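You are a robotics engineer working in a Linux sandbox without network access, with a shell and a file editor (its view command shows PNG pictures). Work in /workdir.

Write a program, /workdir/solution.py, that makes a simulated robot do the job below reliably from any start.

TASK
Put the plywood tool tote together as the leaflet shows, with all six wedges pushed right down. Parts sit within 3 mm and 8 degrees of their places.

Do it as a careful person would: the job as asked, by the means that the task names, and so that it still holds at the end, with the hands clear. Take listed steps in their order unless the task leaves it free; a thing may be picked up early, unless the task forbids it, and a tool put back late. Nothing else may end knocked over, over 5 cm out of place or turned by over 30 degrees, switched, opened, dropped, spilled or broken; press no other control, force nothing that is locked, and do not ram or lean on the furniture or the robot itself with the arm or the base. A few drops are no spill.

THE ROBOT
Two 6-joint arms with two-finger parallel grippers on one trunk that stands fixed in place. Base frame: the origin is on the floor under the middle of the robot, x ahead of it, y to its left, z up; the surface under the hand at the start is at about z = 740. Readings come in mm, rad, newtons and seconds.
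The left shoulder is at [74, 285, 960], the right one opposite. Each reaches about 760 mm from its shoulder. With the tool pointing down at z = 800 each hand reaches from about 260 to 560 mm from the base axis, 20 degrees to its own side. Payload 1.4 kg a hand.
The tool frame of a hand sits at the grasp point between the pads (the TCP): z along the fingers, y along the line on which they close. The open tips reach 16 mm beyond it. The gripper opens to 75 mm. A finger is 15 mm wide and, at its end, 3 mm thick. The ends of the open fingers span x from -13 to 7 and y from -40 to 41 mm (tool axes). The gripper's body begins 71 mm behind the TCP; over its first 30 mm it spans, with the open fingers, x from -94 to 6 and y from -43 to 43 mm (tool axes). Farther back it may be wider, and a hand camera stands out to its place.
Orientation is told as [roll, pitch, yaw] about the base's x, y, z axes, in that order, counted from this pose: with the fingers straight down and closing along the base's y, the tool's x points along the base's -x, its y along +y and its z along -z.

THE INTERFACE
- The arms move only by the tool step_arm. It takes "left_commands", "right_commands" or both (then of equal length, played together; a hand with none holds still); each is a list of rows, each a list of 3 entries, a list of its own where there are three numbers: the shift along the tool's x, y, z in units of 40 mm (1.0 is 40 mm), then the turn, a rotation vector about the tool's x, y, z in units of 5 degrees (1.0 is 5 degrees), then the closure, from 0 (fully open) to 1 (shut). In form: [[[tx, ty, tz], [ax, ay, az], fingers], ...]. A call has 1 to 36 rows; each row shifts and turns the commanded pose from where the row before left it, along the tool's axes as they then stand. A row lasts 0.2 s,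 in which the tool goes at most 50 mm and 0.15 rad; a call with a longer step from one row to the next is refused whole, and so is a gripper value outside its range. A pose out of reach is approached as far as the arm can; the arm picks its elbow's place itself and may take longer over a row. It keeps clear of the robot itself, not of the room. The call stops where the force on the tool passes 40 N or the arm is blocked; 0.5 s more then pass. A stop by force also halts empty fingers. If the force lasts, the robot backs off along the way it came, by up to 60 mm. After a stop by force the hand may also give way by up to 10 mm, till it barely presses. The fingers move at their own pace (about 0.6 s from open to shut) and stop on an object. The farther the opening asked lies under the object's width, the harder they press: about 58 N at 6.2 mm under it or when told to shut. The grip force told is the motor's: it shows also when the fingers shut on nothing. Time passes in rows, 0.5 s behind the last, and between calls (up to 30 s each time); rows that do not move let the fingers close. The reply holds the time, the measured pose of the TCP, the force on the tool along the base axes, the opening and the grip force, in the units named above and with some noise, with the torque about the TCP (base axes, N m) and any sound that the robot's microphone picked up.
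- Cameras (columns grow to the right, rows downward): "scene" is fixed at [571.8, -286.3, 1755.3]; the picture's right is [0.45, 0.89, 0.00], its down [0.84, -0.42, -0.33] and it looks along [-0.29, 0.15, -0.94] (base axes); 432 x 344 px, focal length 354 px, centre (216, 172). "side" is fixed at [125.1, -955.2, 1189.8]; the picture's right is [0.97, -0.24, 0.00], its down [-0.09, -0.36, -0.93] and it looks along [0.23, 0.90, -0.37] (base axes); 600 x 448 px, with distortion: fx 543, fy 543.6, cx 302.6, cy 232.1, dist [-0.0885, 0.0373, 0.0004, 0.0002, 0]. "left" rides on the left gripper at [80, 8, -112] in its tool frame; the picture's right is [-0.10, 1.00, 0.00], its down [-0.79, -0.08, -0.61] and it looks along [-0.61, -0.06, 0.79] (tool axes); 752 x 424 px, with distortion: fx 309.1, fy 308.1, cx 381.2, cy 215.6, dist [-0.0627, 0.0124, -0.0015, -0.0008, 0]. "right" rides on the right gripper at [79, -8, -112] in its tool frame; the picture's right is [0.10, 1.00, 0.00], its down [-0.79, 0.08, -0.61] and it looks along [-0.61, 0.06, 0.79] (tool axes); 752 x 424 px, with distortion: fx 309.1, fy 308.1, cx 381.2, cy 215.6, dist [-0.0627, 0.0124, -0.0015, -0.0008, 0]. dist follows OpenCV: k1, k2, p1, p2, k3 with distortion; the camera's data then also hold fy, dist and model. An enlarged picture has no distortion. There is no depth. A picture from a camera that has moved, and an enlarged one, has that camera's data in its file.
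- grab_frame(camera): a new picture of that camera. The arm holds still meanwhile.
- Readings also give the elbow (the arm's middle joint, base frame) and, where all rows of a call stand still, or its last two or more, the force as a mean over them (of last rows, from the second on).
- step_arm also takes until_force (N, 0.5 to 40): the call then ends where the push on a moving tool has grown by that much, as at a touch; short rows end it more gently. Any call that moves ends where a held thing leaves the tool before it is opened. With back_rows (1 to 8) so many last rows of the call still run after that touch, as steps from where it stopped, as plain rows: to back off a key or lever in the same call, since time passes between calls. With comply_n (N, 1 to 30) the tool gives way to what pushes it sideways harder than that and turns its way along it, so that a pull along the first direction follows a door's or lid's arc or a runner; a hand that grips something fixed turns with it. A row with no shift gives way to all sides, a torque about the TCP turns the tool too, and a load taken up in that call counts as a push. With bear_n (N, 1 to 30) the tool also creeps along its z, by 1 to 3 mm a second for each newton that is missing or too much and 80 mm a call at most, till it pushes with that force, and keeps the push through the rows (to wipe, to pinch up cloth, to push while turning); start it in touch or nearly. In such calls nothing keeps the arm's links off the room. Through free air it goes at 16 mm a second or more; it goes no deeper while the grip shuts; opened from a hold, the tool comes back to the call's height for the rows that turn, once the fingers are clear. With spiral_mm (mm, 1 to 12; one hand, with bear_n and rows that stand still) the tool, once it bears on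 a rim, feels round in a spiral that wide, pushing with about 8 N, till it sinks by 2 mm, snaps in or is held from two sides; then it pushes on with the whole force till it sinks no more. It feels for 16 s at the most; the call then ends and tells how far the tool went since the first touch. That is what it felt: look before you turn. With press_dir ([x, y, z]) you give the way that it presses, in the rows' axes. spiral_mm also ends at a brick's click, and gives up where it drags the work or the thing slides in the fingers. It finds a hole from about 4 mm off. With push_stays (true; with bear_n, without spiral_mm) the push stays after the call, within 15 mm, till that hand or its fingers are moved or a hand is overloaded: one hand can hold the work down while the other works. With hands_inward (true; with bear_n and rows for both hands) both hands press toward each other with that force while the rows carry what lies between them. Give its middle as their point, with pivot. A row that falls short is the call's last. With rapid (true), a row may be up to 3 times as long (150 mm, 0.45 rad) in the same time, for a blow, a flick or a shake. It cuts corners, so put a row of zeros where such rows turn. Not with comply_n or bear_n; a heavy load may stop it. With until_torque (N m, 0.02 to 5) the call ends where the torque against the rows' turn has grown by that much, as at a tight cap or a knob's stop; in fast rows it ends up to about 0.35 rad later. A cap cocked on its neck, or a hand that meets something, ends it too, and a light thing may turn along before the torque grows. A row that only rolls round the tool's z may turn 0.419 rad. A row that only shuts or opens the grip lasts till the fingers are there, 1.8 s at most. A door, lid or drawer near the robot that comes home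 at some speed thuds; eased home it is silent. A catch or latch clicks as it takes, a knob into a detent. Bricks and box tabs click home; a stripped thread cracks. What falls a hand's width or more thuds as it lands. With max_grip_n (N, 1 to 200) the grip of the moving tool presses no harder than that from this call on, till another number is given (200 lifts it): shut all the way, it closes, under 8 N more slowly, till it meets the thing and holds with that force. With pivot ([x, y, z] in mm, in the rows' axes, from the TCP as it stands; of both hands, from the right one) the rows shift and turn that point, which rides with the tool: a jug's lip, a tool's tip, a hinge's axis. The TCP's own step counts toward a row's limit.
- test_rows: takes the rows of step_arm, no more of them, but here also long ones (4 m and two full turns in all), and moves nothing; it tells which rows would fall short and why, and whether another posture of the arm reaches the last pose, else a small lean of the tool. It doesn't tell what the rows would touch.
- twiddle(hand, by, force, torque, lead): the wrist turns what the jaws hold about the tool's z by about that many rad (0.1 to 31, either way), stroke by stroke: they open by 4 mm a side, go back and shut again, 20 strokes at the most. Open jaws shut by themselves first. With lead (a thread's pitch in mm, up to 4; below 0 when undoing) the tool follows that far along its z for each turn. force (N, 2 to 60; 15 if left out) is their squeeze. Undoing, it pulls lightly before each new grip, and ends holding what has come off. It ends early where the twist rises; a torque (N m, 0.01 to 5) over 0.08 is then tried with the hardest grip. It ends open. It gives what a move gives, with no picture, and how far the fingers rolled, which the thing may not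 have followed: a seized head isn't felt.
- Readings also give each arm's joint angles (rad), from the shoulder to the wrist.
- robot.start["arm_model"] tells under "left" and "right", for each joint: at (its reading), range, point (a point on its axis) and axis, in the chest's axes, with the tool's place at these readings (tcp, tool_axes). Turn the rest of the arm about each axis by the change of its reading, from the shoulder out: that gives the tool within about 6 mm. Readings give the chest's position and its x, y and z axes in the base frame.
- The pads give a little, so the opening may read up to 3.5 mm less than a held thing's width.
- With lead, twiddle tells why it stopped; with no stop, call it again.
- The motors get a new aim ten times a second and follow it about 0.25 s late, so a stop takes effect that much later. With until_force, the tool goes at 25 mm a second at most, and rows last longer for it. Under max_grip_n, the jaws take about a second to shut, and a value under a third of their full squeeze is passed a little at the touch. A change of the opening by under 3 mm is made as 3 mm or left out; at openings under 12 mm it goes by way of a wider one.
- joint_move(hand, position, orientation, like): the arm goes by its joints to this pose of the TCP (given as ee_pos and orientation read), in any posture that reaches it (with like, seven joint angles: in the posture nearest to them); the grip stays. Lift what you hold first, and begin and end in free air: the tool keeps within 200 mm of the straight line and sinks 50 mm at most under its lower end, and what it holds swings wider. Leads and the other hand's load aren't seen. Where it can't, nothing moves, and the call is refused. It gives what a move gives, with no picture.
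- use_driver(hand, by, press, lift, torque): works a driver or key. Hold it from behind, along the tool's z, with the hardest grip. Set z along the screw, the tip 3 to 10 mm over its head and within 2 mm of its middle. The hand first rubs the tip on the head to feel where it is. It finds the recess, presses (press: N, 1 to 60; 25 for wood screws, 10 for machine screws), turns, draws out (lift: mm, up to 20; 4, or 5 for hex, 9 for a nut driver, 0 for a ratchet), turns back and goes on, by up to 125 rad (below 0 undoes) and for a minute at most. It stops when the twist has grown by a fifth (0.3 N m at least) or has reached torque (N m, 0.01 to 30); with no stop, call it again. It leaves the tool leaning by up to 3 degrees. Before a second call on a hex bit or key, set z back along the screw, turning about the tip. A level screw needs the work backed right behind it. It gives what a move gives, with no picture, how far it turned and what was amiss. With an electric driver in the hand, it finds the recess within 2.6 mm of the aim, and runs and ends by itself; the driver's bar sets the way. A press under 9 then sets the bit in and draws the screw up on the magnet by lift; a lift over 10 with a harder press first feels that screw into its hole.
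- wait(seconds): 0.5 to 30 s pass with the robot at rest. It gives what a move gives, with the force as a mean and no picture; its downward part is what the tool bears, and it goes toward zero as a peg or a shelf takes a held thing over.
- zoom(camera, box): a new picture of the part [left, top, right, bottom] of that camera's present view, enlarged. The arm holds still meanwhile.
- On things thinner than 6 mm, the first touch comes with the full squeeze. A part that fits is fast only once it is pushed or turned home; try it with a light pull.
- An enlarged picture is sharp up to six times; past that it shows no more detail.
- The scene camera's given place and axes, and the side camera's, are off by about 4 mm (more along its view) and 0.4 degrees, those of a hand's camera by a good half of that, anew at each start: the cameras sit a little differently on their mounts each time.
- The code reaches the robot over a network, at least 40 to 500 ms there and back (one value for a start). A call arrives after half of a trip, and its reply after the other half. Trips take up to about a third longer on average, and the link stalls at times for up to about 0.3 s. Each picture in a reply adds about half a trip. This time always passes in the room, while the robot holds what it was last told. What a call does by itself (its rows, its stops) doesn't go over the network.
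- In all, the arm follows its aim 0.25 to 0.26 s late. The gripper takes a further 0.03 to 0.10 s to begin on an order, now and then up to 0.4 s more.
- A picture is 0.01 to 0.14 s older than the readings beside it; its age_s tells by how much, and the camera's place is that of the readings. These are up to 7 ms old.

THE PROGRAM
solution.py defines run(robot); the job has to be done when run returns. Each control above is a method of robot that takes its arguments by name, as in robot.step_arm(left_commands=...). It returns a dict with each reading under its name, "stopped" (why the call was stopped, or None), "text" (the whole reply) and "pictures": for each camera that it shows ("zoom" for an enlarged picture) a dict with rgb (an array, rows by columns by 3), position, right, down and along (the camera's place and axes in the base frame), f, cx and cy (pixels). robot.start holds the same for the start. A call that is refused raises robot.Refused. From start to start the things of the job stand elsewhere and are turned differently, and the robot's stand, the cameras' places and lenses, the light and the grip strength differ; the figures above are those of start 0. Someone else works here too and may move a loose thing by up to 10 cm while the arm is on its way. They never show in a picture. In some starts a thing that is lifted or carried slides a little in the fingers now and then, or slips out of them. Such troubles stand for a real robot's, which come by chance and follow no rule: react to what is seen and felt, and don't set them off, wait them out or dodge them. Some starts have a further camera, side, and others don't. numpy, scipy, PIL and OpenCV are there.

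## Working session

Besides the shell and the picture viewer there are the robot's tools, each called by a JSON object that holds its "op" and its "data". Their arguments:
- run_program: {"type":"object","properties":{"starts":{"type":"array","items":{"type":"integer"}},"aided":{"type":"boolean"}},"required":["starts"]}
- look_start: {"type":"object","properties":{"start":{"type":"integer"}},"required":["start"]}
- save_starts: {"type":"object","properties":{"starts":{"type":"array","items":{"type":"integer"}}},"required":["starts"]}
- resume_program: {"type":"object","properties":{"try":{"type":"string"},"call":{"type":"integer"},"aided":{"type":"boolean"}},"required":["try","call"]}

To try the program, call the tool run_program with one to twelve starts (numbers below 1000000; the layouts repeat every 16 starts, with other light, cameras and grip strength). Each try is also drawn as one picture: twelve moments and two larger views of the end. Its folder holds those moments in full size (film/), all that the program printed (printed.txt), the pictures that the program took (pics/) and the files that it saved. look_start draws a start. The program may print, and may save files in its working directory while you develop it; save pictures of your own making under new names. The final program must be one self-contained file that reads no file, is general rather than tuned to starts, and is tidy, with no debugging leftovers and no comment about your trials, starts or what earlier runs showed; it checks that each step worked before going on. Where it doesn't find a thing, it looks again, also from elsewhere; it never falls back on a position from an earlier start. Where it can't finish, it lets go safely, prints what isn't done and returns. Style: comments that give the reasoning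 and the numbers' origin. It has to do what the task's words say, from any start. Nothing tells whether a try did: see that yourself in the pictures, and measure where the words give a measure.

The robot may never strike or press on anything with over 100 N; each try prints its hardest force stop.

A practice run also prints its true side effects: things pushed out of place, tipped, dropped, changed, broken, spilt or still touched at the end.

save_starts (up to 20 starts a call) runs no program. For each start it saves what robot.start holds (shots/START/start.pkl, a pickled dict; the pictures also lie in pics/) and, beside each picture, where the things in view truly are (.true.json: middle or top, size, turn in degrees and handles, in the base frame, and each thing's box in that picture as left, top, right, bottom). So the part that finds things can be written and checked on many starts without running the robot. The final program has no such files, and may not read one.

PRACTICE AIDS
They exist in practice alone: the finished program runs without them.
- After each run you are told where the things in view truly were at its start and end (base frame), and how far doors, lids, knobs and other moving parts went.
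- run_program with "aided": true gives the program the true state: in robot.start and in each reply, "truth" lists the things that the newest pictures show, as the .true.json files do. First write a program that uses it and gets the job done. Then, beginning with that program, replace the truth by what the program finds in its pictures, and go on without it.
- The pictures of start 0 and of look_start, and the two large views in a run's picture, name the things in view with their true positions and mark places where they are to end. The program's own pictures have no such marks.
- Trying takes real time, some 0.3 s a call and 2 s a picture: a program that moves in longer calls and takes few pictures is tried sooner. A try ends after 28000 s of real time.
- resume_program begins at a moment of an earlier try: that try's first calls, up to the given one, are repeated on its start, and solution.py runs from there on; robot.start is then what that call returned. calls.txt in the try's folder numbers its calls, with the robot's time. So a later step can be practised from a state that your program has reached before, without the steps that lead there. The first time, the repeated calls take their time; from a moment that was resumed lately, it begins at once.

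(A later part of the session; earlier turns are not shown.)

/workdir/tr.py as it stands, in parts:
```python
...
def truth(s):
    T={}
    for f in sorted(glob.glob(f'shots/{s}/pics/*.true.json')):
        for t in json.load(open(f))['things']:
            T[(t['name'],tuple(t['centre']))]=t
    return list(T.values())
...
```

```bash
cd /workdir; cat src/c_fit.py
```

```text
# ---------------------------------------------------------------------------
# Fitting the models' edges to pictures
# ---------------------------------------------------------------------------

class Picture:
    """A picture and the body of the camera that took it."""

    def __init__(self, data, camera):
        self.camera, self.rgb = camera, data["rgb"]
        self.f = np.array([data["f"], data.get("fy") or data["f"]], float)
        # The given centre counts from the picture's corner, arrays from the first pixel's middle.
        self.centre = np.array([data["cx"], data["cy"]], float) - 0.5
        self.dist = np.array(data["dist"], float) if data.get("dist") is not None else np.zeros(5)
        self.size = np.array(self.rgb.shape[1::-1])
        # Logarithms make an edge in shadow as strong as one in the light. Shadows
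        # hardly change the two colour ratios, so these count for more.
        r, g, b = cv2.split(np.log(cv2.GaussianBlur(self.rgb.astype(np.float32), (0, 0), 0.7) + 25))
        self.tones = cv2.merge([(r + g + b) / 3, 1.2 * (r - b), 1.2 * (r - g)])

    def project(self, points):
        """Pixels and depths of points of the base frame."""
        local = apply(inv(self.camera.T), points)
        depth = local[..., 2]
        xy = np.clip(local[..., :2] / np.maximum(depth, 1.0)[..., None], -2, 2)
        x, y = xy[..., 0], xy[..., 1]
        k1, k2, p1, p2, k3 = self.dist
        r2 = x * x + y * y
        radial = 1 + r2 * (k1 + r2 * (k2 + r2 * k3))
        bent = np.stack([x * radial + 2 * p1 * x * y + p2 * (r2 + 2 * x * x),
                         y * radial + p1 * (r2 + 2 * y * y) + 2 * p2 * x * y], -1)
        return bent * self.f + self.centre, depth

    def within(self, pixels, depth, border=2):
        return (depth > 25) & (pixels > border).all(-1) & (pixels < self.size - 1 - border).all(-1)

    def sample(self, image, pixels):
        pixels = pixels.astype(np.float32)
        return cv2.remap(image, pixels[..., 0], pixels[..., 1], cv2.INTER_LINEAR, borderMode=cv2.BORDER_REPLICATE)


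def unhidden(eye, points, bodies):
    """Which points none of the bodies hides from the eye."""
    seen = np.ones(len(points), bool)
    rays = points - eye
    lengths = norm(rays, axis=1)
    for body in bodies:
        T = body.T
        middle = apply(T, body.shape.middle) - eye
        nearest = rays * (np.clip(rays @ middle / lengths ** 2, 0, 1))[:, None]
        near = seen & (norm(nearest - middle, axis=1) < body.shape.radius + body.margin + 1)
        if near.any():
            back = inv(T)
            seen[near] = ~body.shape.hides(apply(back, eye), apply(back, points[near]), body.margin)
    return seen


def loose(shift, degrees, axes=None, pivot=(0, 0, 0)):
    """How far a pose may be off (one sigma), as columns of twists. The numbers
    hold along and about the given axes; the turns go round pivot, which is
    told from the body's origin in base axes."""
    axes = np.eye(3) if axes is None else axes[:3, :3]
    shift, turn = np.broadcast_to(shift, 3), np.broadcast_to(degrees, 3) * DEG
    columns = [np.r_[axes[:, i] * shift[i], 0, 0, 0] for i in range(3) if shift[i]]
    columns += [turn[i] * np.r_[cross(np.asarray(pivot, float), axes[:, i]), axes[:, i]] for i in range(3) if turn[i]]
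    return np.array(columns).T


def on_table(shift, degrees):
    return loose((shift, shift, 0), (0, 0, degrees))


class Fit:
    """Moves the free bodies (a dict of body: twists from loose()) till the edges
    of the shown bodies lie on edges in the pictures. Ply layers and shadows give
    false edges, so each model point keeps several candidates, and many poses
    are tried before the best few are polished."""

    PEAKS = 6           # candidate edges kept for a model point
    CLUTTER = 0.25      # strength that explains a point no better than chance
    WEIGHT = 0.25       # neighbouring points share their errors, so each counts a quarter

    def __init__(self, pictures, shown, hiding, free, tries=3):
        self.pictures, self.shown, self.hiding = pictures, shown, hiding
        self.free = sorted(free, key=lambda b: sum(b.rides_on(other) for other in free))
        self.basis = [free[b] for b in self.free]
        self.before = [(b.local, b.T[:3, :3]) for b in self.free]
        ends = np.cumsum([0] + [b.shape[1] for b in self.basis])
        self.spans = [slice(a, b) for a, b in zip(ends, ends[1:])]
        self.size = ends[-1]
        self.random = np.random.default_rng(0)
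        self._solve(tries)

    def undo(self):
        for body, (local, _) in zip(self.free, self.before):
            body.local = local

    def _place(self, z):
        self.undo()
        for body, basis, span in zip(self.free, self.basis, self.spans):
            body.T = twisted(body.T, basis @ z[span])

    def _points(self, picture):
        """Visible edge points: pixels, normals, lengths, px per mm, derivatives, owners, places."""
        camera = picture.camera.T
        eye = camera[:3, 3]
        rows, owners = [], []
        for k, body in enumerate(self.shown):
            T, e = body.T, body.shape.edge
            to_eye = apply(inv(T), eye) - e[:, :3]
            facing = np.maximum((to_eye * e[:, 6:9]).sum(1), (to_eye * e[:, 9:12]).sum(1))
            e = e[facing > 0.03 * norm(to_eye, axis=1)]
            rows.append(np.hstack([apply(T, e[:, :3]), e[:, 3:6] @ T[:3, :3].T * e[:, 12:]]))
            owners.append(np.full(len(e), k))
        rows, owners = np.vstack(rows), np.concatenate(owners)
        pixels, depth = picture.project(rows[:, :3])
        span = picture.project(rows[:, :3] + rows[:, 3:] / 2)[0] - picture.project(rows[:, :3] - rows[:, 3:] / 2)[0]
        keep = picture.within(pixels, depth) & (norm(span, axis=1) > 1.0)
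        keep[keep] = unhidden(eye, rows[keep, :3], self.hiding)
        points, owners, pixels, depth, span = rows[keep, :3], owners[keep], pixels[keep], depth[keep], span[keep]
        normal = span[:, ::-1] * (-1, 1) / norm(span, axis=1)[:, None]
        slope = np.stack([((picture.project(points + 0.1 * a)[0] - pixels) * normal).sum(1) * 10 for a in (X, Y, Z)], 1)
        J = np.zeros((len(points), self.size))
        for body, basis, columns in zip(self.free, self.basis, self.spans):
            sign = np.array([b.rides_on(body) for b in self.shown], float)[owners] - picture.camera.rides_on(body)
            J[:, columns] = sign[:, None] * np.hstack([slope, cross(points - body.T[:3, 3], slope)]) @ basis
        return pixels, normal, span, picture.f[0] / depth, J, owners, points

    def _peaks(self, picture, pixels, normal, span, reach):
        """The strongest edges across each model point: offsets in pixels and strengths from 0 to 1."""
        most = int(min(max(reach.max(), self.PEAKS), 120)) + 2
        offsets = np.arange(-most - 1, most + 2)
        line = pixels[:, None] + offsets[None, :, None] * normal[:, None]
        profile = sum(picture.sample(picture.tones, line + t * span[:, None]) for t in (-0.32, -0.16, 0, 0.16, 0.32)) / 5
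        step = norm(profile[:, 2:] - profile[:, :-2], axis=2)
        left, here, right = step[:, :-2], step[:, 1:-1], step[:, 2:]
        offsets = offsets[2:-2]
        peak = (here > left) & (here >= right) & (np.abs(offsets) <= reach[:, None])
        strength = np.where(peak, here ** 2 / (here ** 2 + 0.07 ** 2), 0)
        best = np.argsort(-strength * (1 - 0.3 * np.abs(offsets) / reach[:, None]), axis=1)[:, :self.PEAKS]
        place = offsets + 0.5 * (right - left) / np.maximum(2 * here - left - right, 1e-6)
        return np.take_along_axis(place, best, 1), np.take_along_axis(strength, best, 1)

    def _measure(self, z, spread):
        """Looks for edges round the pose z, as far as a covariance of z says they may be."""
        self._place(z)
        found = []
        for picture in self.pictures:
            pixels, normal, span, scale, J, owners, points = self._points(picture)
            if len(pixels):
                # Half a pixel of noise, and 0.2 mm of rounding on the real edges.
                fine = np.hypot(0.5, 0.2 * scale)
                doubt = np.sqrt(((J @ spread) * J).sum(1))
                place, strength = self._peaks(picture, pixels, normal, span, 3 * doubt + 4 * fine + 1)
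                found.append((place + (J @ z)[:, None], strength, J, fine, doubt, owners, points))
        if not found:
            return False
        self.place, self.strength, self.J, self.fine, self.doubt, self.owners, self.points = map(np.concatenate, zip(*found))
        return True

    def _match(self, zs, width, rows=slice(None)):
        miss = (self.place[rows][None] - (zs @ self.J[rows].T)[..., None]).astype(np.float32)
        like = self.strength[rows].astype(np.float32) * np.exp(-0.5 * (miss / width[rows, None].astype(np.float32)) ** 2)
        return miss, like

    def _score(self, zs, width, rows=slice(None), stride=1):
        like = self._match(zs, width, rows)[1].max(2)
        return self.WEIGHT * stride * np.log1p(like / self.CLUTTER).sum(1) - 0.5 * (zs ** 2).sum(1)

    def _descend(self, zs, width, steps):
        for _ in range(steps):
            miss, like = self._match(zs, width)
            total = like.sum(2) + self.CLUTTER
            weight = self.WEIGHT * (1 - self.CLUTTER / total) / width ** 2
            pull = self.WEIGHT * (like * miss).sum(2) / total / width ** 2
            H = (self.J.T * weight[:, None]) @ self.J + np.eye(self.size)
            zs = zs + np.linalg.solve(H, (pull @ self.J - zs)[..., None])[..., 0]
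        return zs, H

    def _search(self, z, spread, count, keep):
        """The best distinct poses near z, from count random ones."""
        zs = z + self.random.standard_normal((count, self.size)) @ np.linalg.cholesky(spread).T * 1.2
        zs[0] = z
        stride = max(1, len(self.J) // 250)
        scores = self._score(zs, np.hypot(self.fine, 0.35 * self.doubt), slice(None, None, stride), stride)
        scores[0] = np.inf
        zs = zs[np.argsort(-scores)]
        for share, survivors in ((0.35, 24), (0.17, 16), (0.08, 10), (0.03, 8)):
            width = np.hypot(self.fine, share * self.doubt)
            zs = self._descend(zs[:survivors], width, 3)[0]
            zs = zs[np.argsort(-self._score(zs, width))]
            moved = zs @ self.J.T / width
            zs = zs[[k for k in range(len(zs)) if all(np.abs(moved[k] - m).mean() > 0.3 for m in moved[:k])]]
        return zs[:keep]

    def _solve(self, tries):
        self.z, self.spread = np.zeros(self.size), np.eye(self.size)
        self.score, self.support, self.hits = 0.0, np.zeros(0), np.zeros(0, int)
        if not self._measure(self.z, self.spread):
            return
        first = np.linalg.inv((self.J.T / np.hypot(2 * self.fine, 0.2 * self.doubt) ** 2) @ self.J * 8 / len(self.J)
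                              + np.eye(self.size))
        results = []
        for z in self._search(self.z, self.spread, 400, tries):
            if self._measure(z, first):
                z = self._search(z, first, 60, 1)[0]
                if self._measure(z, 1e-6 * first):
                    zs, H = self._descend(z[None], self.fine, 4)
                    like = self._match(zs, 1.5 * self.fine)[1][0].max(1)
                    results.append((self._score(zs, self.fine)[0], zs[0], np.linalg.inv(H[0]), like, self.owners))
        if results:
            self.score, self.z, self.spread, self.support, self.hits = max(results, key=lambda r: r[0])
        self._place(self.z)

    def seen(self, body):
        """How many of the body's edge points are in view, and the share of them that lie on an edge."""
        mine = self.support[self.hits == self.shown.index(body)]
        return len(mine), float((mine > 0.25).mean()) if len(mine) else 0.0
```

```bash
cd /workdir; cat solution.py; cat runs/007_start0/printed.txt | cut -c1-260
```

```text
import sys; sys.path.insert(0,'/workdir/dev')
from basic import *
from kin import *
def run(robot):
    st=robot.start;side='right'
    k=Kin(st['arm_model'][side],np.array(st['chest position']))
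    R=Arm(robot,side);log=[]
    def jm(T):
        o=Rot.from_matrix(T[:3,:3]@R0.T).as_euler('xyz')
        R.r=robot.joint_move(hand=side,position=list(T[:3,3]),orientation=list(o));R.cmd=T.copy()
    def rec(tag,pic=False):
        r=R.r=robot.wait(seconds=1)
        q=np.array(r[side+'_joint angles'])[k.use];T,J,P=k.fk(q,True);qc,_=k.ik(R.cmd,q)
        tau=J.T@np.r_[np.array(r[side+'_mean force'])/1000,r[side+'_torque']]
        log.append((tag,qc-q,tau,r,R.cmd.copy(),robot.grab_frame(camera=side)['pictures'][side] if pic else None))
        print(tag,'d',R.meas()[:3,3]-R.cmd[:3,3],'F',r[side+'_mean force'],'dq',np.degrees(qc-q),'tau',tau)
    def go(T,mm=10,**kw):
        R.r=robot.step_arm(right_commands=R.rows(T,mm),**kw);R.cmd=T.copy()
        if R.r['stopped']: print('STOP',R.r['stopped'],R.meas()[:3,3])
    R.setgrip(1)
    jm(pose([350,-170,850],0));rec('free',True)
    go(pose([350,-170,800],0));rec('near',True)
    for z in (790,780,772):
        go(pose([350,-170,z],0));rec(f'z{z}',True)
    for d in ([0,6],[0,12],[0,0],[0,-8],[0,0],[6,0],[0,0],[-6,0],[0,0]):
        go(pose([350+d[0],-170+d[1],772],0));rec(f'{d}',True)
    go(pose([350,-170,815],0));rec('up')
    go(pose([350,-170,765],0),mm=3,until_force=5);print(R.r['text'][:200]);rec('until5')
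    go(pose([350,-170,795],0));rec('up30')
    jm(pose([350,-170,800],0));rec('jm')
    R.r=robot.step_arm(right_commands=[[[0,0,0],[0,0,0],1]]*10,bear_n=8);print(R.r['text'][:200],R.r['stopped']);rec('bear8')
    go(pose([350,-170,830],0));rec('up30')
    jm(pose([350,-170,800],0));rec('jm')
    R.r=robot.step_arm(right_commands=[[[0,0,0],[0,0,0],1]]*10,bear_n=8,push_stays=True);print(R.r['stopped']);rec('bear8stay')
    go(pose([350,-170,830],0));rec('up30')
    # decaying dither in joint space
    rng=np.random.default_rng(0)
    for n in range(4):
        T=pose([350+rng.uniform(-30,80),-170+rng.uniform(-30,30),850],0,-10);jm(T);rec('jm')
        q,_=k.ik(T,k.q0);rows=[]
        for i,a in enumerate(np.linspace(1.3,0.2,8)):
            Tn=k.fk(q+(-1)**i*a*np.radians([.6,1.0,-1.2,.8,.8,.8]));rows+=R.rows(Tn,50);R.cmd=Tn
        rows+=R.rows(T,50);R.cmd=T;robot.step_arm(right_commands=rows);rec('dither')
    pickle.dump(dict(log=log,start=st),open('log.pkl','wb'))
right grip 0.0 44.3
free d [2.6 0.  5. ] F [0.13, 0.16, 0.66] dq [ 0.07  0.72  0.32 -0.25 -0.13  0.35] tau [ 0.04 -0.22 -0.19 -0.02 -0.   -0.  ]
near d [ 2.  -0.5  4.4] F [0.1, 0.11, 0.51] dq [ 0.07  0.82  0.11 -0.2  -0.13  0.24] tau [ 0.04 -0.16 -0.12  0.01  0.03 -0.02]
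z790 d [2.3 0.  4.2] F [0.01, -0.11, 0.71] dq [ 0.07  0.63  0.24 -0.26 -0.13  0.24] tau [-0.03 -0.17 -0.07  0.07  0.08 -0.01]
z780 d [ 2.9  0.1 10.9] F [0.01, -0.08, 7.1] dq [ 0.07  1.49  0.57 -1.5  -0.13  0.24] tau [ 0.02 -2.16 -1.17  0.24 -0.05 -0.04]
z772 d [ 3.2  0.  18.4] F [-0.05, -0.21, 10.89] dq [ 0.07  2.62  0.96 -2.91 -0.13  0.24] tau [-0.06 -3.24 -1.71  0.45 -0.08  0.  ]
[0, 6] d [ 2.5 -4.4 18.2] F [-1.03, -2.3, 10.52] dq [ 0.73  2.93  0.42 -2.74 -0.13  0.84] tau [-0.55 -2.94 -1.08  0.75  0.17 -0.09]
[0, 12] d [ 2.3 -9.4 18.2] F [-1.03, -3.02, 10.69] dq [ 1.03  2.97  0.25 -3.01 -0.99  1.15] tau [-0.76 -2.88 -0.92  0.91  0.29 -0.13]
[0, 0] d [ 3.4  0.  18.1] F [1.01, -0.36, 11.56] dq [-0.16  2.22  1.47 -3.54 -0.59 -0.16] tau [-0.25 -3.62 -2.18  0.26  0.02 -0.01]
[0, -8] d [ 3.6  6.3 18.3] F [0.74, 0.9, 11.55] dq [-0.44  2.16  1.72 -3.16  0.67 -0.45] tau [ 0.17 -3.69 -2.32  0.14 -0.24  0.05]
[0, 0] d [ 2.6  0.5 18.2] F [-0.29, -1.39, 11.06] dq [ 0.36  2.62  0.9  -2.8   0.79  0.58] tau [-0.36 -3.25 -1.55  0.54  0.04 -0.06]
[6, 0] d [-2.9  0.1 18.1] F [-2.0, -1.29, 10.09] dq [ 0.13  2.8   0.45 -3.27  0.67  0.24] tau [-0.13 -2.71 -0.76  0.91 -0.1  -0.04]
[0, 0] d [ 2.9  0.6 18.3] F [1.3, -0.38, 11.65] dq [ 0.36  2.05  1.76 -3.71  0.67  0.58] tau [-0.24 -3.72 -2.32  0.18 -0.03 -0.05]
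[-6, 0] d [ 8.4  0.7 18.2] F [1.82, -0.68, 12.6] dq [ 0.71  2.11  1.9  -2.82  0.67  0.71] tau [-0.43 -4.07 -2.67  0.06  0.05 -0.03]
[0, 0] d [ 2.5  0.6 18.1] F [-1.28, -1.63, 10.77] dq [ 0.36  2.85  0.55 -2.39  0.61  0.47] tau [-0.35 -2.99 -1.11  0.77  0.03 -0.03]
up d [-3.3 -1.4 -5.7] F [-0.24, -0.17, -0.63] dq [ 0.24 -0.67 -0.64  0.55  0.61  0.35] tau [-0.01  0.22  0.21  0.04 -0.02 -0.02]
STOP stopped in row 13 (right hand): the force on the tool changed by as much as was asked; the commanded pose now lies on the row's line, as far along as the tool got [ 352.9 -168.9  791.8]
time: 49.9
left_ee_pos: [273.1, 24.4, 977.3]
left_orientation: [-0.002, -0.012, -0.003]
left_wrist_force: [0.2, 0.2, -0.1]
left_torque: [-0.03, 0.02, -0.01]
left_finger_gap: 75.0
left_gripper_force: 0
until5 d [ 3.   1.1 26.8] F [-0.15, 0.02, 0.96] dq [ 0.36  3.76  1.48 -4.51  0.67  0.35] tau [ 0.05 -0.27 -0.1   0.07 -0.03 -0.02]
up30 d [-0.1 -0.1 19.9] F [0.03, -0.25, -0.54] dq [ 0.36  2.5   1.52 -3.98  0.67  0.35] tau [-0.11  0.16  0.11 -0.01  0.03  0.02]
jm d [3.8 1.1 5.9] F [0.19, -0.27, 0.72] dq [ 0.18  0.77  0.5  -0.42  0.38  0.24] tau [-0.09 -0.22 -0.14  0.02 -0.02 -0.02]
time: 59.9
left_ee_pos: [273.1, 24.4, 977.3]
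left_orientation: [-0.002, -0.012, -0.003]
left_wrist_force: [-0.3, 0.4, -0.6]
left_mean force: [-0.03, -0.03, -0.2]
left_torque: [-0.03, 0.0, 0.02]
left_f None
bear8 d [ 2.9  1.  -9.5] F [-0.41, -0.79, 8.07] dq [ 0.18 -1.24 -0.53  2.38  0.27  0.18] tau [-0.11 -2.37 -1.1   0.41  0.01 -0.1 ]
up30 d [ -4.7  -2.3 -29.7] F [-0.13, -0.34, -0.9] dq [ 0.24 -3.51 -2.71  5.05  0.27  0.24] tau [-0.09  0.29  0.23  0.01  0.03 -0.01]
jm d [-2.8 -1.3 -0.3] F [-0.12, -0.41, 0.0] dq [ 0.18  0.02 -0.25 -0.42  0.27  0.18] tau [-0.08  0.05  0.11  0.07  0.05 -0.04]
None
bear8stay d [ 2.6  0.9 -9.5] F [-0.4, -0.78, 8.71] dq [ 0.18 -1.24 -0.53  2.38  0.27  0.18] tau [-0.18 -2.53 -1.18  0.46 -0.07 -0.03]
up30 d [ -3.7  -1.8 -30.9] F [0.24, -0.03, -0.91] dq [ 0.18 -3.91 -2.36  5.05  0.27  0.24] tau [ 0.02  0.23  0.05 -0.1   0.02 -0.06]
jm d [-4.17  1.71 -6.3 ] F [0.29, 0.43, -0.29] dq [-0.27 -0.87 -0.3  -0.02  0.47 -0.31] tau [ 0.07  0.04 -0.09 -0.11 -0.06  0.06]
dither d [-0.77  0.71 -2.4 ] F [0.43, 0.31, -0.41] dq [-0.16 -0.47 -0.02  0.09 -0.04  0.09] tau [ 0.04  0.1  -0.06 -0.1  -0.04  0.03]
jm d [-0.21 -0.59 -2.1 ] F [1.5, 0.14, -0.15] dq [ 0.08 -0.87  0.49 -0.45  0.1   0.31] tau [-0.09 -0.12 -0.5  -0.35  0.03 -0.01]
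dither d [-0.61 -0.39 -1.6 ] F [0.4, 0.06, -0.12] dq [ 0.02 -0.3  -0.08  0.06 -0.01 -0.09] tau [-0.03 -0.   -0.11 -0.09 -0.02  0.02]
jm d [-0.66 -1.07  1.9 ] F [-1.88, -1.09, -0.25] dq [ 0.12  0.82 -0.83  0.63  0.27  0.32] tau [-0.08  0.3   0.77  0.5   0.03 -0.05]
dither d [ 0.24 -0.37  0.1 ] F [0.07, 0.02, -0.12] dq [ 0.06  0.14 -0.16  0.13 -0.02 -0.08] tau [-0.02  0.01 -0.02 -0.04  0.    0.02]
jm d [-0.53  0.33 -2.8 ] F [1.74, 0.79, -0.09] dq [-0.07 -0.7   0.37 -0.31 -0.04 -0.15] tau [-0.   -0.14 -0.61 -0.43 -0.01  0.04]
dither d [-0.43 -0.57 -1.9 ] F [0.36, 0.31, -0.14] dq [ 0.05 -0.31 -0.14  0.08  0.18  0.13] tau [ 0.06 -0.02 -0.14 -0.13 -0.01  0.  ]
```

View /workdir/start0/pics/000_side.png

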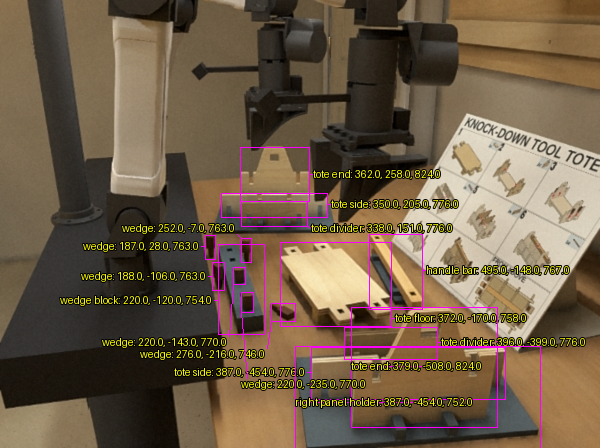

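```bash
cd /workdir; cat dev/lib.py dev/basic.py dev/kin.py dev/t2.py dev/t3.py tr.py mont.py; ls tmp runs/006_start0 runs/005_start0/pics shots/0 shots/0/pics
```

```text
import glob,os,sys,pickle,time
_ns=globals()
for _f in sorted(glob.glob('/workdir/src/*.py')):
    exec(compile(open(_f).read(),_f,'exec'),_ns)
np.set_printoptions(precision=2,suppress=True,linewidth=200)
from PIL import Image
def cam_T(p):
    U,_,V=np.linalg.svd(np.array([p['right'],p['down'],p['along']]).T)
    return pose(p['position'],U@V)
def read_T(r,side): return pose(r[side+'_ee_pos'],Rotation.from_euler('xyz',r[side+'_orientation']).as_matrix()@TOOL_DOWN)
def overlay(fit,k=0,s=1.0,gamma=.75):
    pic=fit.pictures[k]
    im=cv2.resize((255*(pic.rgb/255.)**gamma).astype(np.uint8),None,fx=s,fy=s,interpolation=cv2.INTER_CUBIC)
    pixels,normal,span,scale,J,owners,points=fit._points(pic)
    if len(pixels):
        fine=np.hypot(.5,.2*scale)
        pl,st=fit._peaks(pic,pixels,normal,span,3*fine+1)
        ok=(st*np.exp(-.5*(pl/1.5/fine[:,None])**2)).max(1)>.25
        for p,d,o in zip(pixels,span,ok):
            a=((p-d*.25+.5)*s-.5)*16;b=((p+d*.25+.5)*s-.5)*16
            cv2.line(im,tuple(int(v) for v in a),tuple(int(v) for v in b),(0,255,0) if o else (255,0,255),1,cv2.LINE_AA,4)
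    return im
def sheet(ims,out,cols=2):
    h=max(i.shape[0] for i in ims);w=max(i.shape[1] for i in ims);rows=(len(ims)+cols-1)//cols
    M=np.zeros((h*rows,w*cols,3),np.uint8)
    for k,i in enumerate(ims): M[k//cols*h:k//cols*h+i.shape[0],k%cols*w:k%cols*w+i.shape[1]]=i
    Image.fromarray(M).save(out)
def truth_T(t):
    c=np.array(t['centre']);y=t['yaw']*DEG;n=t['name']
    if n=='handle bar': return flat_pose(*c,y)
    if n=='wedge':
        if t['tilt']<10: return flat_pose(c[0],c[1],c[2]-2.5,y)
        return None
    if 'holder' in n: y+=np.pi/2
    return flat_pose(c[0],c[1],t['foot_top_z'][0],y)
SH={'tote floor':FLOOR,'handle bar':BAR,'tote end':END,'tote side':SIDE,'tote divider':DIVIDER,'wedge':WEDGE,'wedge block':BLOCK}
def truth_bodies(s):
    sys.path.insert(0,'/workdir');import json
    T={}
    for f in sorted(glob.glob(f'/workdir/shots/{s%16}/pics/*.true.json')):
        for t in json.load(open(f))['things']: T[(t['name'],tuple(t['centre']))]=t
    out=[]
    for t in T.values():
        if t['name'] in SH and truth_T(t) is not None:
            b=Body(t['name'],SH[t['name']],truth_T(t));out.append(b)
            if t['name']=='tote side': out.append(Body('holder',HOLDER,shifted(b.T,-9*Z)))
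            if t['name']=='handle bar': out.append(Body('rest',REST,shifted(b.T,-27*Z)))
    return out
import numpy as np, pickle, os, time, sys
from scipy.spatial.transform import Rotation as Rot
np.set_printoptions(precision=2,suppress=True,linewidth=200)
R0=np.diag([-1.,1,-1])
def RR(o): return Rot.from_euler('xyz',o).as_matrix()@R0
def T_(R,p):
    T=np.eye(4);T[:3,:3]=R;T[:3,3]=p;return T
def pose(p,yaw=0,pitch=0,roll=0):
    return T_(RR(np.radians([roll,pitch,yaw])),p)
class Arm:
    def __init__(s,robot,side):
        s.robot=robot;s.side=side;s.r=robot.start;s.cmd=s.meas();s.grip=0;s.log=[]
    def meas(s): return T_(RR(s.r[s.side+'_orientation']),s.r[s.side+'_ee_pos'])
    def rows(s,T,mm=30,rad=0.12):
        D=np.linalg.inv(s.cmd)@T
        rv=Rot.from_matrix(D[:3,:3]).as_rotvec()
        n=int(max(1,np.ceil(np.linalg.norm(D[:3,3])/mm),np.ceil(np.linalg.norm(rv)/rad)))
        out=[]
        for k in range(n):
            Rk=Rot.from_rotvec(rv*k/n).as_matrix()
            out.append([list(Rk.T@D[:3,3]/n/40),list(np.degrees(rv)/n/5),s.grip])
        return out
    def go(s,T,mm=30,**k):
        rows=s.rows(T,mm)
        for i in range(0,len(rows),36):
            s.r=s.robot.step_arm(**{s.side+'_commands':rows[i:i+36]},**k)
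        s.cmd=T.copy()
        E=np.linalg.inv(T)@s.meas()
        print(s.side,'go',T[:3,3],'err',s.meas()[:3,3]-T[:3,3],np.degrees(Rot.from_matrix(E[:3,:3]).as_rotvec()),s.r['stopped'] or '', 'F',s.r[s.side+'_wrist_force'])
        return s.r
    def setgrip(s,g,**k):
        s.grip=g
        s.r=s.robot.step_arm(**{s.side+'_commands':[[[0,0,0],[0,0,0],g]]*2},**k)
        print(s.side,'grip',s.r[s.side+'_finger_gap'],s.r[s.side+'_gripper_force'])
    def look(s,target,dist,az,el):
        # camera looks at target from azimuth az (direction of view), el below horizon
        T=pose([0,0,0],az,pitch=el-52.2)
        sg=1 if s.side=='left' else -1
        c=np.array([80,8*sg,-112]);a=np.array([-.61,-.06*sg,.79])
        T[:3,3]=np.array(target)-T[:3,:3]@(c+a*dist)
        return T
def zoom_at(robot,cam,pic,P,half):
    d=np.array(P)-pic['position'];z=d@pic['along']
    u=pic['cx']+pic['f']*(d@pic['right'])/z;v=pic['cy']+pic['f']*(d@pic['down'])/z
    H,W=pic['rgb'].shape[:2]
    hw=max(half*pic['f']/z,W/12);hh=hw*H/W
    u=np.clip(u,hw,W-hw);v=np.clip(v,hh,H-hh)
    return robot.zoom(camera=cam,box=[int(u-hw),int(v-hh),int(u+hw),int(v+hh)])['pictures']['zoom']
import numpy as np
from scipy.spatial.transform import Rotation as Rot
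def rot(axis,a):
    x,y,z=axis;K=np.array([[0,-z,y],[z,0,-x],[-y,x,0]])
    return np.eye(3)+np.sin(a)*K+(1-np.cos(a))*K@K
class Kin:
    def __init__(s,m,chest):
        use=[0,1,3,4,5,6];s.use=use
        s.q0=np.array(m['at'])[use];s.lim=np.array(m['range'])[use]
        s.pt=np.array(m['point'])[use]+chest;ax=np.array(m['axis'])[use];s.ax=ax/np.linalg.norm(ax,axis=1)[:,None]
        s.T0=np.eye(4);U,_,V=np.linalg.svd(np.array(m['tool_axes']).T);s.T0[:3,:3]=U@V;s.T0[:3,3]=np.array(m['tcp'])+chest
    def fk(s,q,jac=False):
        R=np.eye(3);t=np.zeros(3);P=[];A=[]
        for i in range(6):
            P.append(R@s.pt[i]+t);A.append(R@s.ax[i])
            Ri=rot(s.ax[i],q[i]-s.q0[i]);t=t+R@(s.pt[i]-Ri@s.pt[i]);R=R@Ri
        T=np.eye(4);T[:3,:3]=R@s.T0[:3,:3];T[:3,3]=R@s.T0[:3,3]+t
        if not jac: return T
        A=np.array(A);P=np.array(P)
        return T,np.vstack([np.cross(A,T[:3,3]-P).T,A.T]),P
    def ik(s,T,q):
        q=q.copy()
        for i in range(60):
            F,J,_=s.fk(q,True)
            e=np.r_[T[:3,3]-F[:3,3],200*Rot.from_matrix(T[:3,:3]@F[:3,:3].T).as_rotvec()]
            if np.linalg.norm(e)<.05:break
            J[3:]*=200
            dq=np.linalg.solve(J.T@J+100*np.eye(6),J.T@e);dq*=min(1,.4/np.abs(dq).max())
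            q=np.clip(q+dq,s.lim[:,0],s.lim[:,1])
        return q,np.linalg.norm(e)
from lib import *
FING=Shape([np.vstack([box(-10,5,0,3,16,16),box(-50,7,0,16,-25,-25),box(-94,7,0,28,-71,-71)])])
FING2=Shape([s*(1,-1,1) for s in FING.solids])
BODY=Shape([box(-94,7,-66,66,-100,-64)])
out={}
ims=[]
for s in (0,4,7):
    D=pickle.load(open(f'/workdir/runs/006_start{s}/log.pkl','rb'))
    B=truth_bodies(s)
    cam=Body('cam',None,cam_T(D['scene'][0]))
    pics=[Picture(p,cam) for p in D['scene'][1:]]
    f=Fit(pics,B,B,{cam:loose(4,.4)})
    f=Fit(pics,B,B,{x:on_table(.7,.6) for x in B},tries=1)
    res=[]
    for e in D['log']:
        side=e['side'];H=read_T(e['r'],side)
        st=D['start'];mount=inv(read_T(st,side))@cam_T(st['pictures'][side])
        H=cam_T(e['p'])@inv(mount)
        hand=Body('hand',None,H.copy());c=Body('c',None,mount,hand)
        rob=[Body('f',FING,pose((0,37.5,0)),hand,3),Body('f',FING2,pose((0,-37.5,0)),hand,3),Body('b',BODY,None,hand,3)]
        pic=Picture(e['p'],c)
        t=time.time();f=Fit([pic],B,B+rob,{hand:loose(5,2.5)},tries=4)
        f2=Fit([pic],B,B+rob,{hand:loose(1.5,.5)},tries=2)
        d=difference(hand.T,H);q=(f2.support>.25).mean()
        res.append(dict(side=side,true=hand.T.copy(),read=H,cmd=e['cmd'],r=e['r'],r0=e['r0'],q=q,n=len(f2.support),tag=e['tag']))
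        if s==0: print(side,e['tag'],np.degrees(e['r'][side+'_joint angles']).round(0),d[:3],d[3:]/DEG,round(q,2),len(f2.support),round(time.time()-t,2))
        if len(ims)<6 and len(res)%9==0: ims.append(overlay(f2))
    out[s]=dict(res=res,start=D['start'])
    print(s,np.round([r['q'] for r in res],2))
pickle.dump(out,open('/workdir/tmp/handfit.pkl','wb'))
sheet(ims,'/workdir/tmp/m1.png',2)
from lib import *
from kin import Kin
out=pickle.load(open('/workdir/tmp/handfit.pkl','rb'))
def gtorque(T,J,P,q):
    # approximate gravity torque per joint (N m)
    m=[(P[1]*.5+P[2]*.5,1.2,1),(P[2]*.5+P[3]*.5,1.0,2),(P[3]*.3+P[4]*.7,.45,3),(P[5],.4,4),(apply(T,[-44,0,-90]),.7,5)]
    return np.array([sum((cross(c-P[j],-9.81*Z*w)@J[3:,j])/1000 for c,w,l in m if l>=j) for j in range(6)])
W=np.r_[1,1,1,200,200,200]
for s in out:
  st=out[s]['start']
  for side in('right','left'):
    k=Kin(st['arm_model'][side],np.array(st['chest position']))
    R=[r for r in out[s]['res'] if r['side']==side]
    cols={n:[] for n in('off','mount','base','grav','gain','fric','sin')};y=[];dq=[];tau=[]
    for r in R:
        q=np.array(r['r'][side+'_joint angles'])[k.use];T,J,P=k.fk(q,True)
        y.append(difference(r['true'],r['read'])*W);Jw=J*W[:,None]
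        qc,_=k.ik(r['cmd'],q);e=np.linalg.solve(J,difference(r['cmd'],r['read']));dq.append(e)
        tau.append(J.T@np.r_[np.array(r['r'][side+'_mean force'])/1000,r['r'][side+'_torque']])
        cols['off'].append(Jw*DEG);Rm=T[:3,:3]
        cols['mount'].append(loose(1,1,Rm,Rm@[80,0,-112])*W[:,None])
        cols['base'].append(loose(1,1,None,k.pt[0]-T[:3,3])*W[:,None])
        g=gtorque(T,J,P,q);cols['grav'].append(Jw*DEG*g);cols['gain'].append(Jw*DEG*(q-np.array([0,.2,1.8,1.2,1.57,0])))
        cols['fric'].append(Jw*e)
    y=np.concatenate(y)
    pri=dict(off=3,mount=np.r_[2,2,2,.3,.3,.3],base=np.r_[3,3,3,.3,.3,.3],grav=1,gain=1,fric=1)
    for names in (['off'],['off','mount'],['off','mount','grav'],['off','mount','grav','fric'],['off','mount','grav','fric','base'],['off','mount','grav','fric','base','gain']):
        A=np.hstack([np.vstack(cols[n])*pri[n] for n in names])
        z=np.linalg.solve(A.T@A/.25+np.eye(A.shape[1]),A.T@y/.25);res=(y-A@z).reshape(-1,6)/W
        print(s,side,names[-1],res[:,:3].std(0),res[:,3:].std(0)/DEG)
        if names[-1]=='base': keep={n:z[6*i:6*i+6]*pri[n] for i,n in enumerate(names)}
    print('   ',keep)
    dq=np.array(dq);tau=np.array(tau)
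    print('    cmd-read deg mean',dq.mean(0)/DEG,'abs',np.abs(dq).mean(0)/DEG,'max',np.abs(dq).max(0)/DEG,'K',-(tau*dq).sum(0)/(dq*dq).sum(0),'corr',np.array([np.corrcoef(tau[:,j],dq[:,j])[0,1] for j in range(6)]))
import json,glob,pickle,numpy as np
def truth(s):
    T={}
    for f in sorted(glob.glob(f'shots/{s}/pics/*.true.json')):
        for t in json.load(open(f))['things']:
            T[(t['name'],tuple(t['centre']))]=t
    return list(T.values())
if __name__=='__main__':
  for s in range(16):
    st=pickle.load(open(f'shots/{s}/start.pkl','rb'))
    print('==',s,list(st['pictures']),st['left_ee_pos'],st['right_ee_pos'],st['chest position'],np.round(st['chest axes'],3).tolist())
    for t in sorted(truth(s),key=lambda t:t['name']):
        print('   ',t['name'],[int(c) for c in t['centre']],[int(c) for c in t['size']],int(t['yaw']),t['tilt'],{k:v for k,v in t.items() if k not in ('name','centre','size','yaw','tilt','box','foot_top_z')} or '')
import sys
from PIL import Image, ImageDraw
def mont(files, out, cols=2, scale=1.0, label=True):
    ims=[Image.open(f).convert('RGB') for f in files]
    ims=[im.resize((int(im.width*scale),int(im.height*scale)),Image.LANCZOS) for im in ims]
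    w=max(i.width for i in ims);h=max(i.height for i in ims)
    rows=(len(ims)+cols-1)//cols
    M=Image.new('RGB',(w*cols,h*rows))
    for k,im in enumerate(ims):
        if label: ImageDraw.Draw(im).text((3,3),files[k].split('/')[-1],fill=(0,255,0))
        M.paste(im,((k%cols)*w,(k//cols)*h))
    M.save(out)
if __name__=='__main__':
    mont(sys.argv[4:],sys.argv[1],int(sys.argv[2]),float(sys.argv[3]))
runs/005_start0/pics:
000_left.json
000_left.png
000_right.json
000_right.png
000_scene.json
000_scene.png
000_side.json
000_side.png
004_side.json
004_side.png
005_zoom.json
005_zoom.png
006_zoom.json
006_zoom.png
007_zoom.json
007_zoom.png
008_zoom.json
008_zoom.png
009_zoom.json
009_zoom.png
010_zoom.json
010_zoom.png
011_zoom.json
011_zoom.png
012_zoom.json
012_zoom.png
013_zoom.json
013_zoom.png
014_scene.json
014_scene.png
015_zoom.json
015_zoom.png
016_zoom.json
016_zoom.png
017_zoom.json
017_zoom.png
018_zoom.json
018_zoom.png
019_zoom.json
019_zoom.png
024_right.json
024_right.png
025_zoom.json
025_zoom.png
026_zoom.json
026_zoom.png
028_zoom.json
028_zoom.png
029_zoom.json
029_zoom.png
035_left.json
035_left.png
036_zoom.json
036_zoom.png
037_zoom.json
037_zoom.png
038_zoom.json
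038_zoom.png
039_zoom.json
039_zoom.png
043_left.json
043_left.png
045_zoom.json
045_zoom.png

runs/006_start0:
calls.txt
film
film.png
log.pkl
pics
printed.txt
solution.py

shots/0:
pics
start.pkl

shots/0/pics:
000_left.json
000_left.png
000_left.true.json
000_right.json
000_right.png
000_right.true.json
000_scene.json
000_scene.png
000_scene.true.json
000_side.json
000_side.png
000_side.true.json

tmp:
a00_side.png
a01_sidez.png
a02_side.png
a03_sidez.png
a04_right.png
a05_side.png
a06_sidez.png
a07_side.png
a08_sidez.png
a09_right.png
a10_side.png
a11_sidez.png
a12_right.png
a13_rightz.png
a14_rightz.png
a15_rightz.png
a16_right.png
a17_rightz.png
a18_rightz.png
a19_rightz.png
a20_rightz.png
a21_right.png
a22_rightz.png
a23_rightz.png
a24_rightz.png
a25_right.png
a26_rightz.png
b00_side.png
b01_sidez.png
b02_sidez.png
b03_sidez.png
b04_sidez.png
b05_sidez.png
b06_sidez.png
b07_sidez.png
b08_sidez.png
b09_sidez.png
b10_scene.png
b11_scenez.png
b12_scenez.png
b13_scenez.png
b14_scenez.png
b15_scenez.png
b16_right.png
b17_rightz.png
b18_rightz.png
b19_rightz.png
b20_rightz.png
b21_left.png
b22_leftz.png
b23_leftz.png
b24_leftz.png
b25_leftz.png
b26_left.png
b27_leftz.png
handfit.pkl
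m1.png
m2.png
o1.png
o2.png
```

```bash
cd /workdir; python3 - <<'E'
from tr import *
for s in range(16):
    T=truth(s)
    st=pickle.load(open(f'shots/{s}/start.pkl','rb'))
    g=lambda n:[t for t in T if t['name']==n]
    f=lambda t:f"({t['centre'][0]:.0f},{t['centre'][1]:.0f},{t['yaw']:.0f})"
    print(s,'side' if 'side' in st['pictures'] else '    ','floor',*map(f,g('tote floor')),'bar',*map(f,g('handle bar')),'blk',*map(f,g('wedge block')),'ends',*map(f,g('tote end')))
    print('      w',*[f"({t['centre'][0]:.0f},{t['centre'][1]:.0f},{t['centre'][2]:.0f},{t['yaw']:.0f})" for t in g('wedge') if abs(t['centre'][2]-770)>2], set(t['name'] for t in T)-{'tote floor','handle bar','wedge block','tote end','tote side','tote divider','wedge'} if s==0 else '', st['chest position'])
st=pickle.load(open(f'shots/0/start.pkl','rb'))
print(st['arm_model']['right'])
print(st['text'][:100]); print(st.keys())
E
```

```text
0 side floor (372,-170,-85) bar (495,-148,-97) blk (220,-120,-90) ends (362,258,-12) (379,-508,-9)
      w (187,28,763,-118) (252,-7,763,-114) (188,-106,763,28) (276,-216,746,-10) {'right panel holder'} [0.0, 0.0, 960.1]
1 side floor (406,-15,-97) bar (543,-81,-87) blk (270,-20,-90) ends (425,348,-10) (391,-425,-21)
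      w (239,108,763,28) (303,80,763,-132) (315,33,748,126) (238,-121,763,-159)  [0.2, -0.0, 959.9]
2 side floor (516,42,-99) bar (644,66,-91) blk (370,30,-90) ends (517,422,1) (514,-370,-1)
      w (336,127,763,123) (404,-19,763,-177) (403,-108,763,-58)  [0.1, -0.0, 960.1]
3 side floor (363,34,77) bar (505,60,-88) blk (224,96,-89) ends (359,442,4) (332,-348,6)
      w (193,167,763,-171) (191,75,763,-98)  [0.0, 0.0, 960.1]
4 side floor (551,43,-85) bar (688,-6,-88) blk (418,7,-89) ends (537,384,0) (571,-401,12)
      w (451,124,763,41) (448,28,763,16) (450,-19,763,-17) (454,-90,763,-28)  [0.0, -0.1, 960.1]
5 side floor (390,138,-82) bar (548,45,-95) blk (267,103,-94) ends (436,467,6) (404,-302,17)
      w  [0.0, -0.0, 960.1]
6 side floor (415,-61,95) bar (566,-146,-80) blk (275,-119,-89) ends (437,260,-4) (474,-494,3)
      w (321,-73,746,47) (240,-257,763,0)  [-0.1, -0.1, 960.0]
7 side floor (515,58,93) bar (665,26,-86) blk (385,36,-83) ends (492,438,13) (528,-356,21)
      w  [-0.1, -0.0, 960.1]
8 side floor (520,-188,77) bar (651,-170,-90) blk (390,-113,-92) ends (554,271,-9) (509,-530,-2)
      w (426,56,746,80)  [0.1, 0.2, 960.0]
9 side floor (456,162,-90) bar (597,144,-85) blk (316,71,-90) ends (475,483,-6) (484,-283,32)
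      w (350,73,763,-125) (287,-14,763,-2)  [-0.0, 0.1, 960.0]
10 side floor (526,-26,-102) bar (654,47,-87) blk (370,30,-90) ends (497,402,8) (568,-350,6)
      w (403,179,763,-85) (326,77,748,-31) (402,-49,763,-53)  [-0.0, 0.1, 959.8]
11 side floor (532,37,-84) bar (653,12,-96) blk (381,3,-83) ends (486,348,-4) (498,-423,10)
      w (380,-165,763,179)  [0.0, 0.1, 959.9]
12 side floor (351,-62,-94) bar (505,-84,-84) blk (212,-156,-88) ends (327,280,20) (332,-496,-22)
      w (210,12,763,60) (252,-159,763,9)  [0.3, -0.0, 960.0]
13 side floor (489,-23,83) bar (642,-146,-68) blk (370,-120,-90) ends (482,288,-1) (499,-529,12)
      w (307,-164,746,27)  [0.0, 0.0, 959.9]
14 side floor (526,107,79) bar (654,63,-88) blk (364,29,-94) ends (534,439,-7) (476,-356,-9)
      w (376,181,763,-106) (414,20,748,77)  [-0.1, -0.1, 960.1]
15 side floor (448,-10,-89) bar (607,32,-93) blk (320,30,-90) ends (442,403,9) (419,-345,-13)
      w (275,140,748,123) (369,-42,746,-122) (292,-138,763,-119)  [0.1, 0.2, 960.1]
{'at': [-0.17558, 0.10542, 0.0, 1.72945, 1.2994, 1.58249, -0.1864], 'range': [[-2.58309, 3.01942], [-1.53589, 2.05949], [0.0, 0.0], [0.03491, 3.05433], [-1.53589, 1.53589], [0.03491, 3.10669], [-2.05949, 2.05949]], 'point': [[60.0, -300.0, -40.9], [79.7, -303.5, 0.0], [79.7, -303.5, 0.0], [107.0, -308.3, 262.5], [355.3, -352.4, 256.5], [394.8, -359.4, 182.8], [356.0, -352.9, 147.2]], 'axis': [[0.0, 0.0, 1.0], [0.1747, 0.9846, 0.0], [0.0, 0.0, 0.0], [0.1747, 0.9846, 0.0], [0.1747, 0.9846, 0.0], [-0.9846, 0.1746, -0.0074], [0.0052, -0.0129, -0.9999]], 'slides': [False, False, False, False, False, False, False], 'tcp': [312.7, -355.1, 16.0], 'tool_axes': [[-0.9999, -0.0108, -0.0051], [-0.0107, 0.9999, -0.0129], [0.0052, -0.0129, -0.9999]]}
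time: 0.0
left_ee_pos: [273.0, 24.4, 977.2]
left_orientation: [-0.002, -0.01, -0.003]
left_wrist_for
dict_keys(['stopped', 'text', 'time', 'left_ee_pos', 'left_orientation', 'left_wrist_force', 'left_torque', 'left_finger_gap', 'left_gripper_force', 'left_joint angles', 'left_elbow', 'right_ee_pos', 'right_orientation', 'right_wrist_force', 'right_torque', 'right_finger_gap', 'right_gripper_force', 'right_joint angles', 'right_elbow', 'chest position', 'chest axes', 'pictures', 'arm_model'])
```

```bash
cd /workdir; python3 mont.py tmp/m1.png 3 1.0 tmp/b0[1-9]*.png
```

```text
(no output)
```

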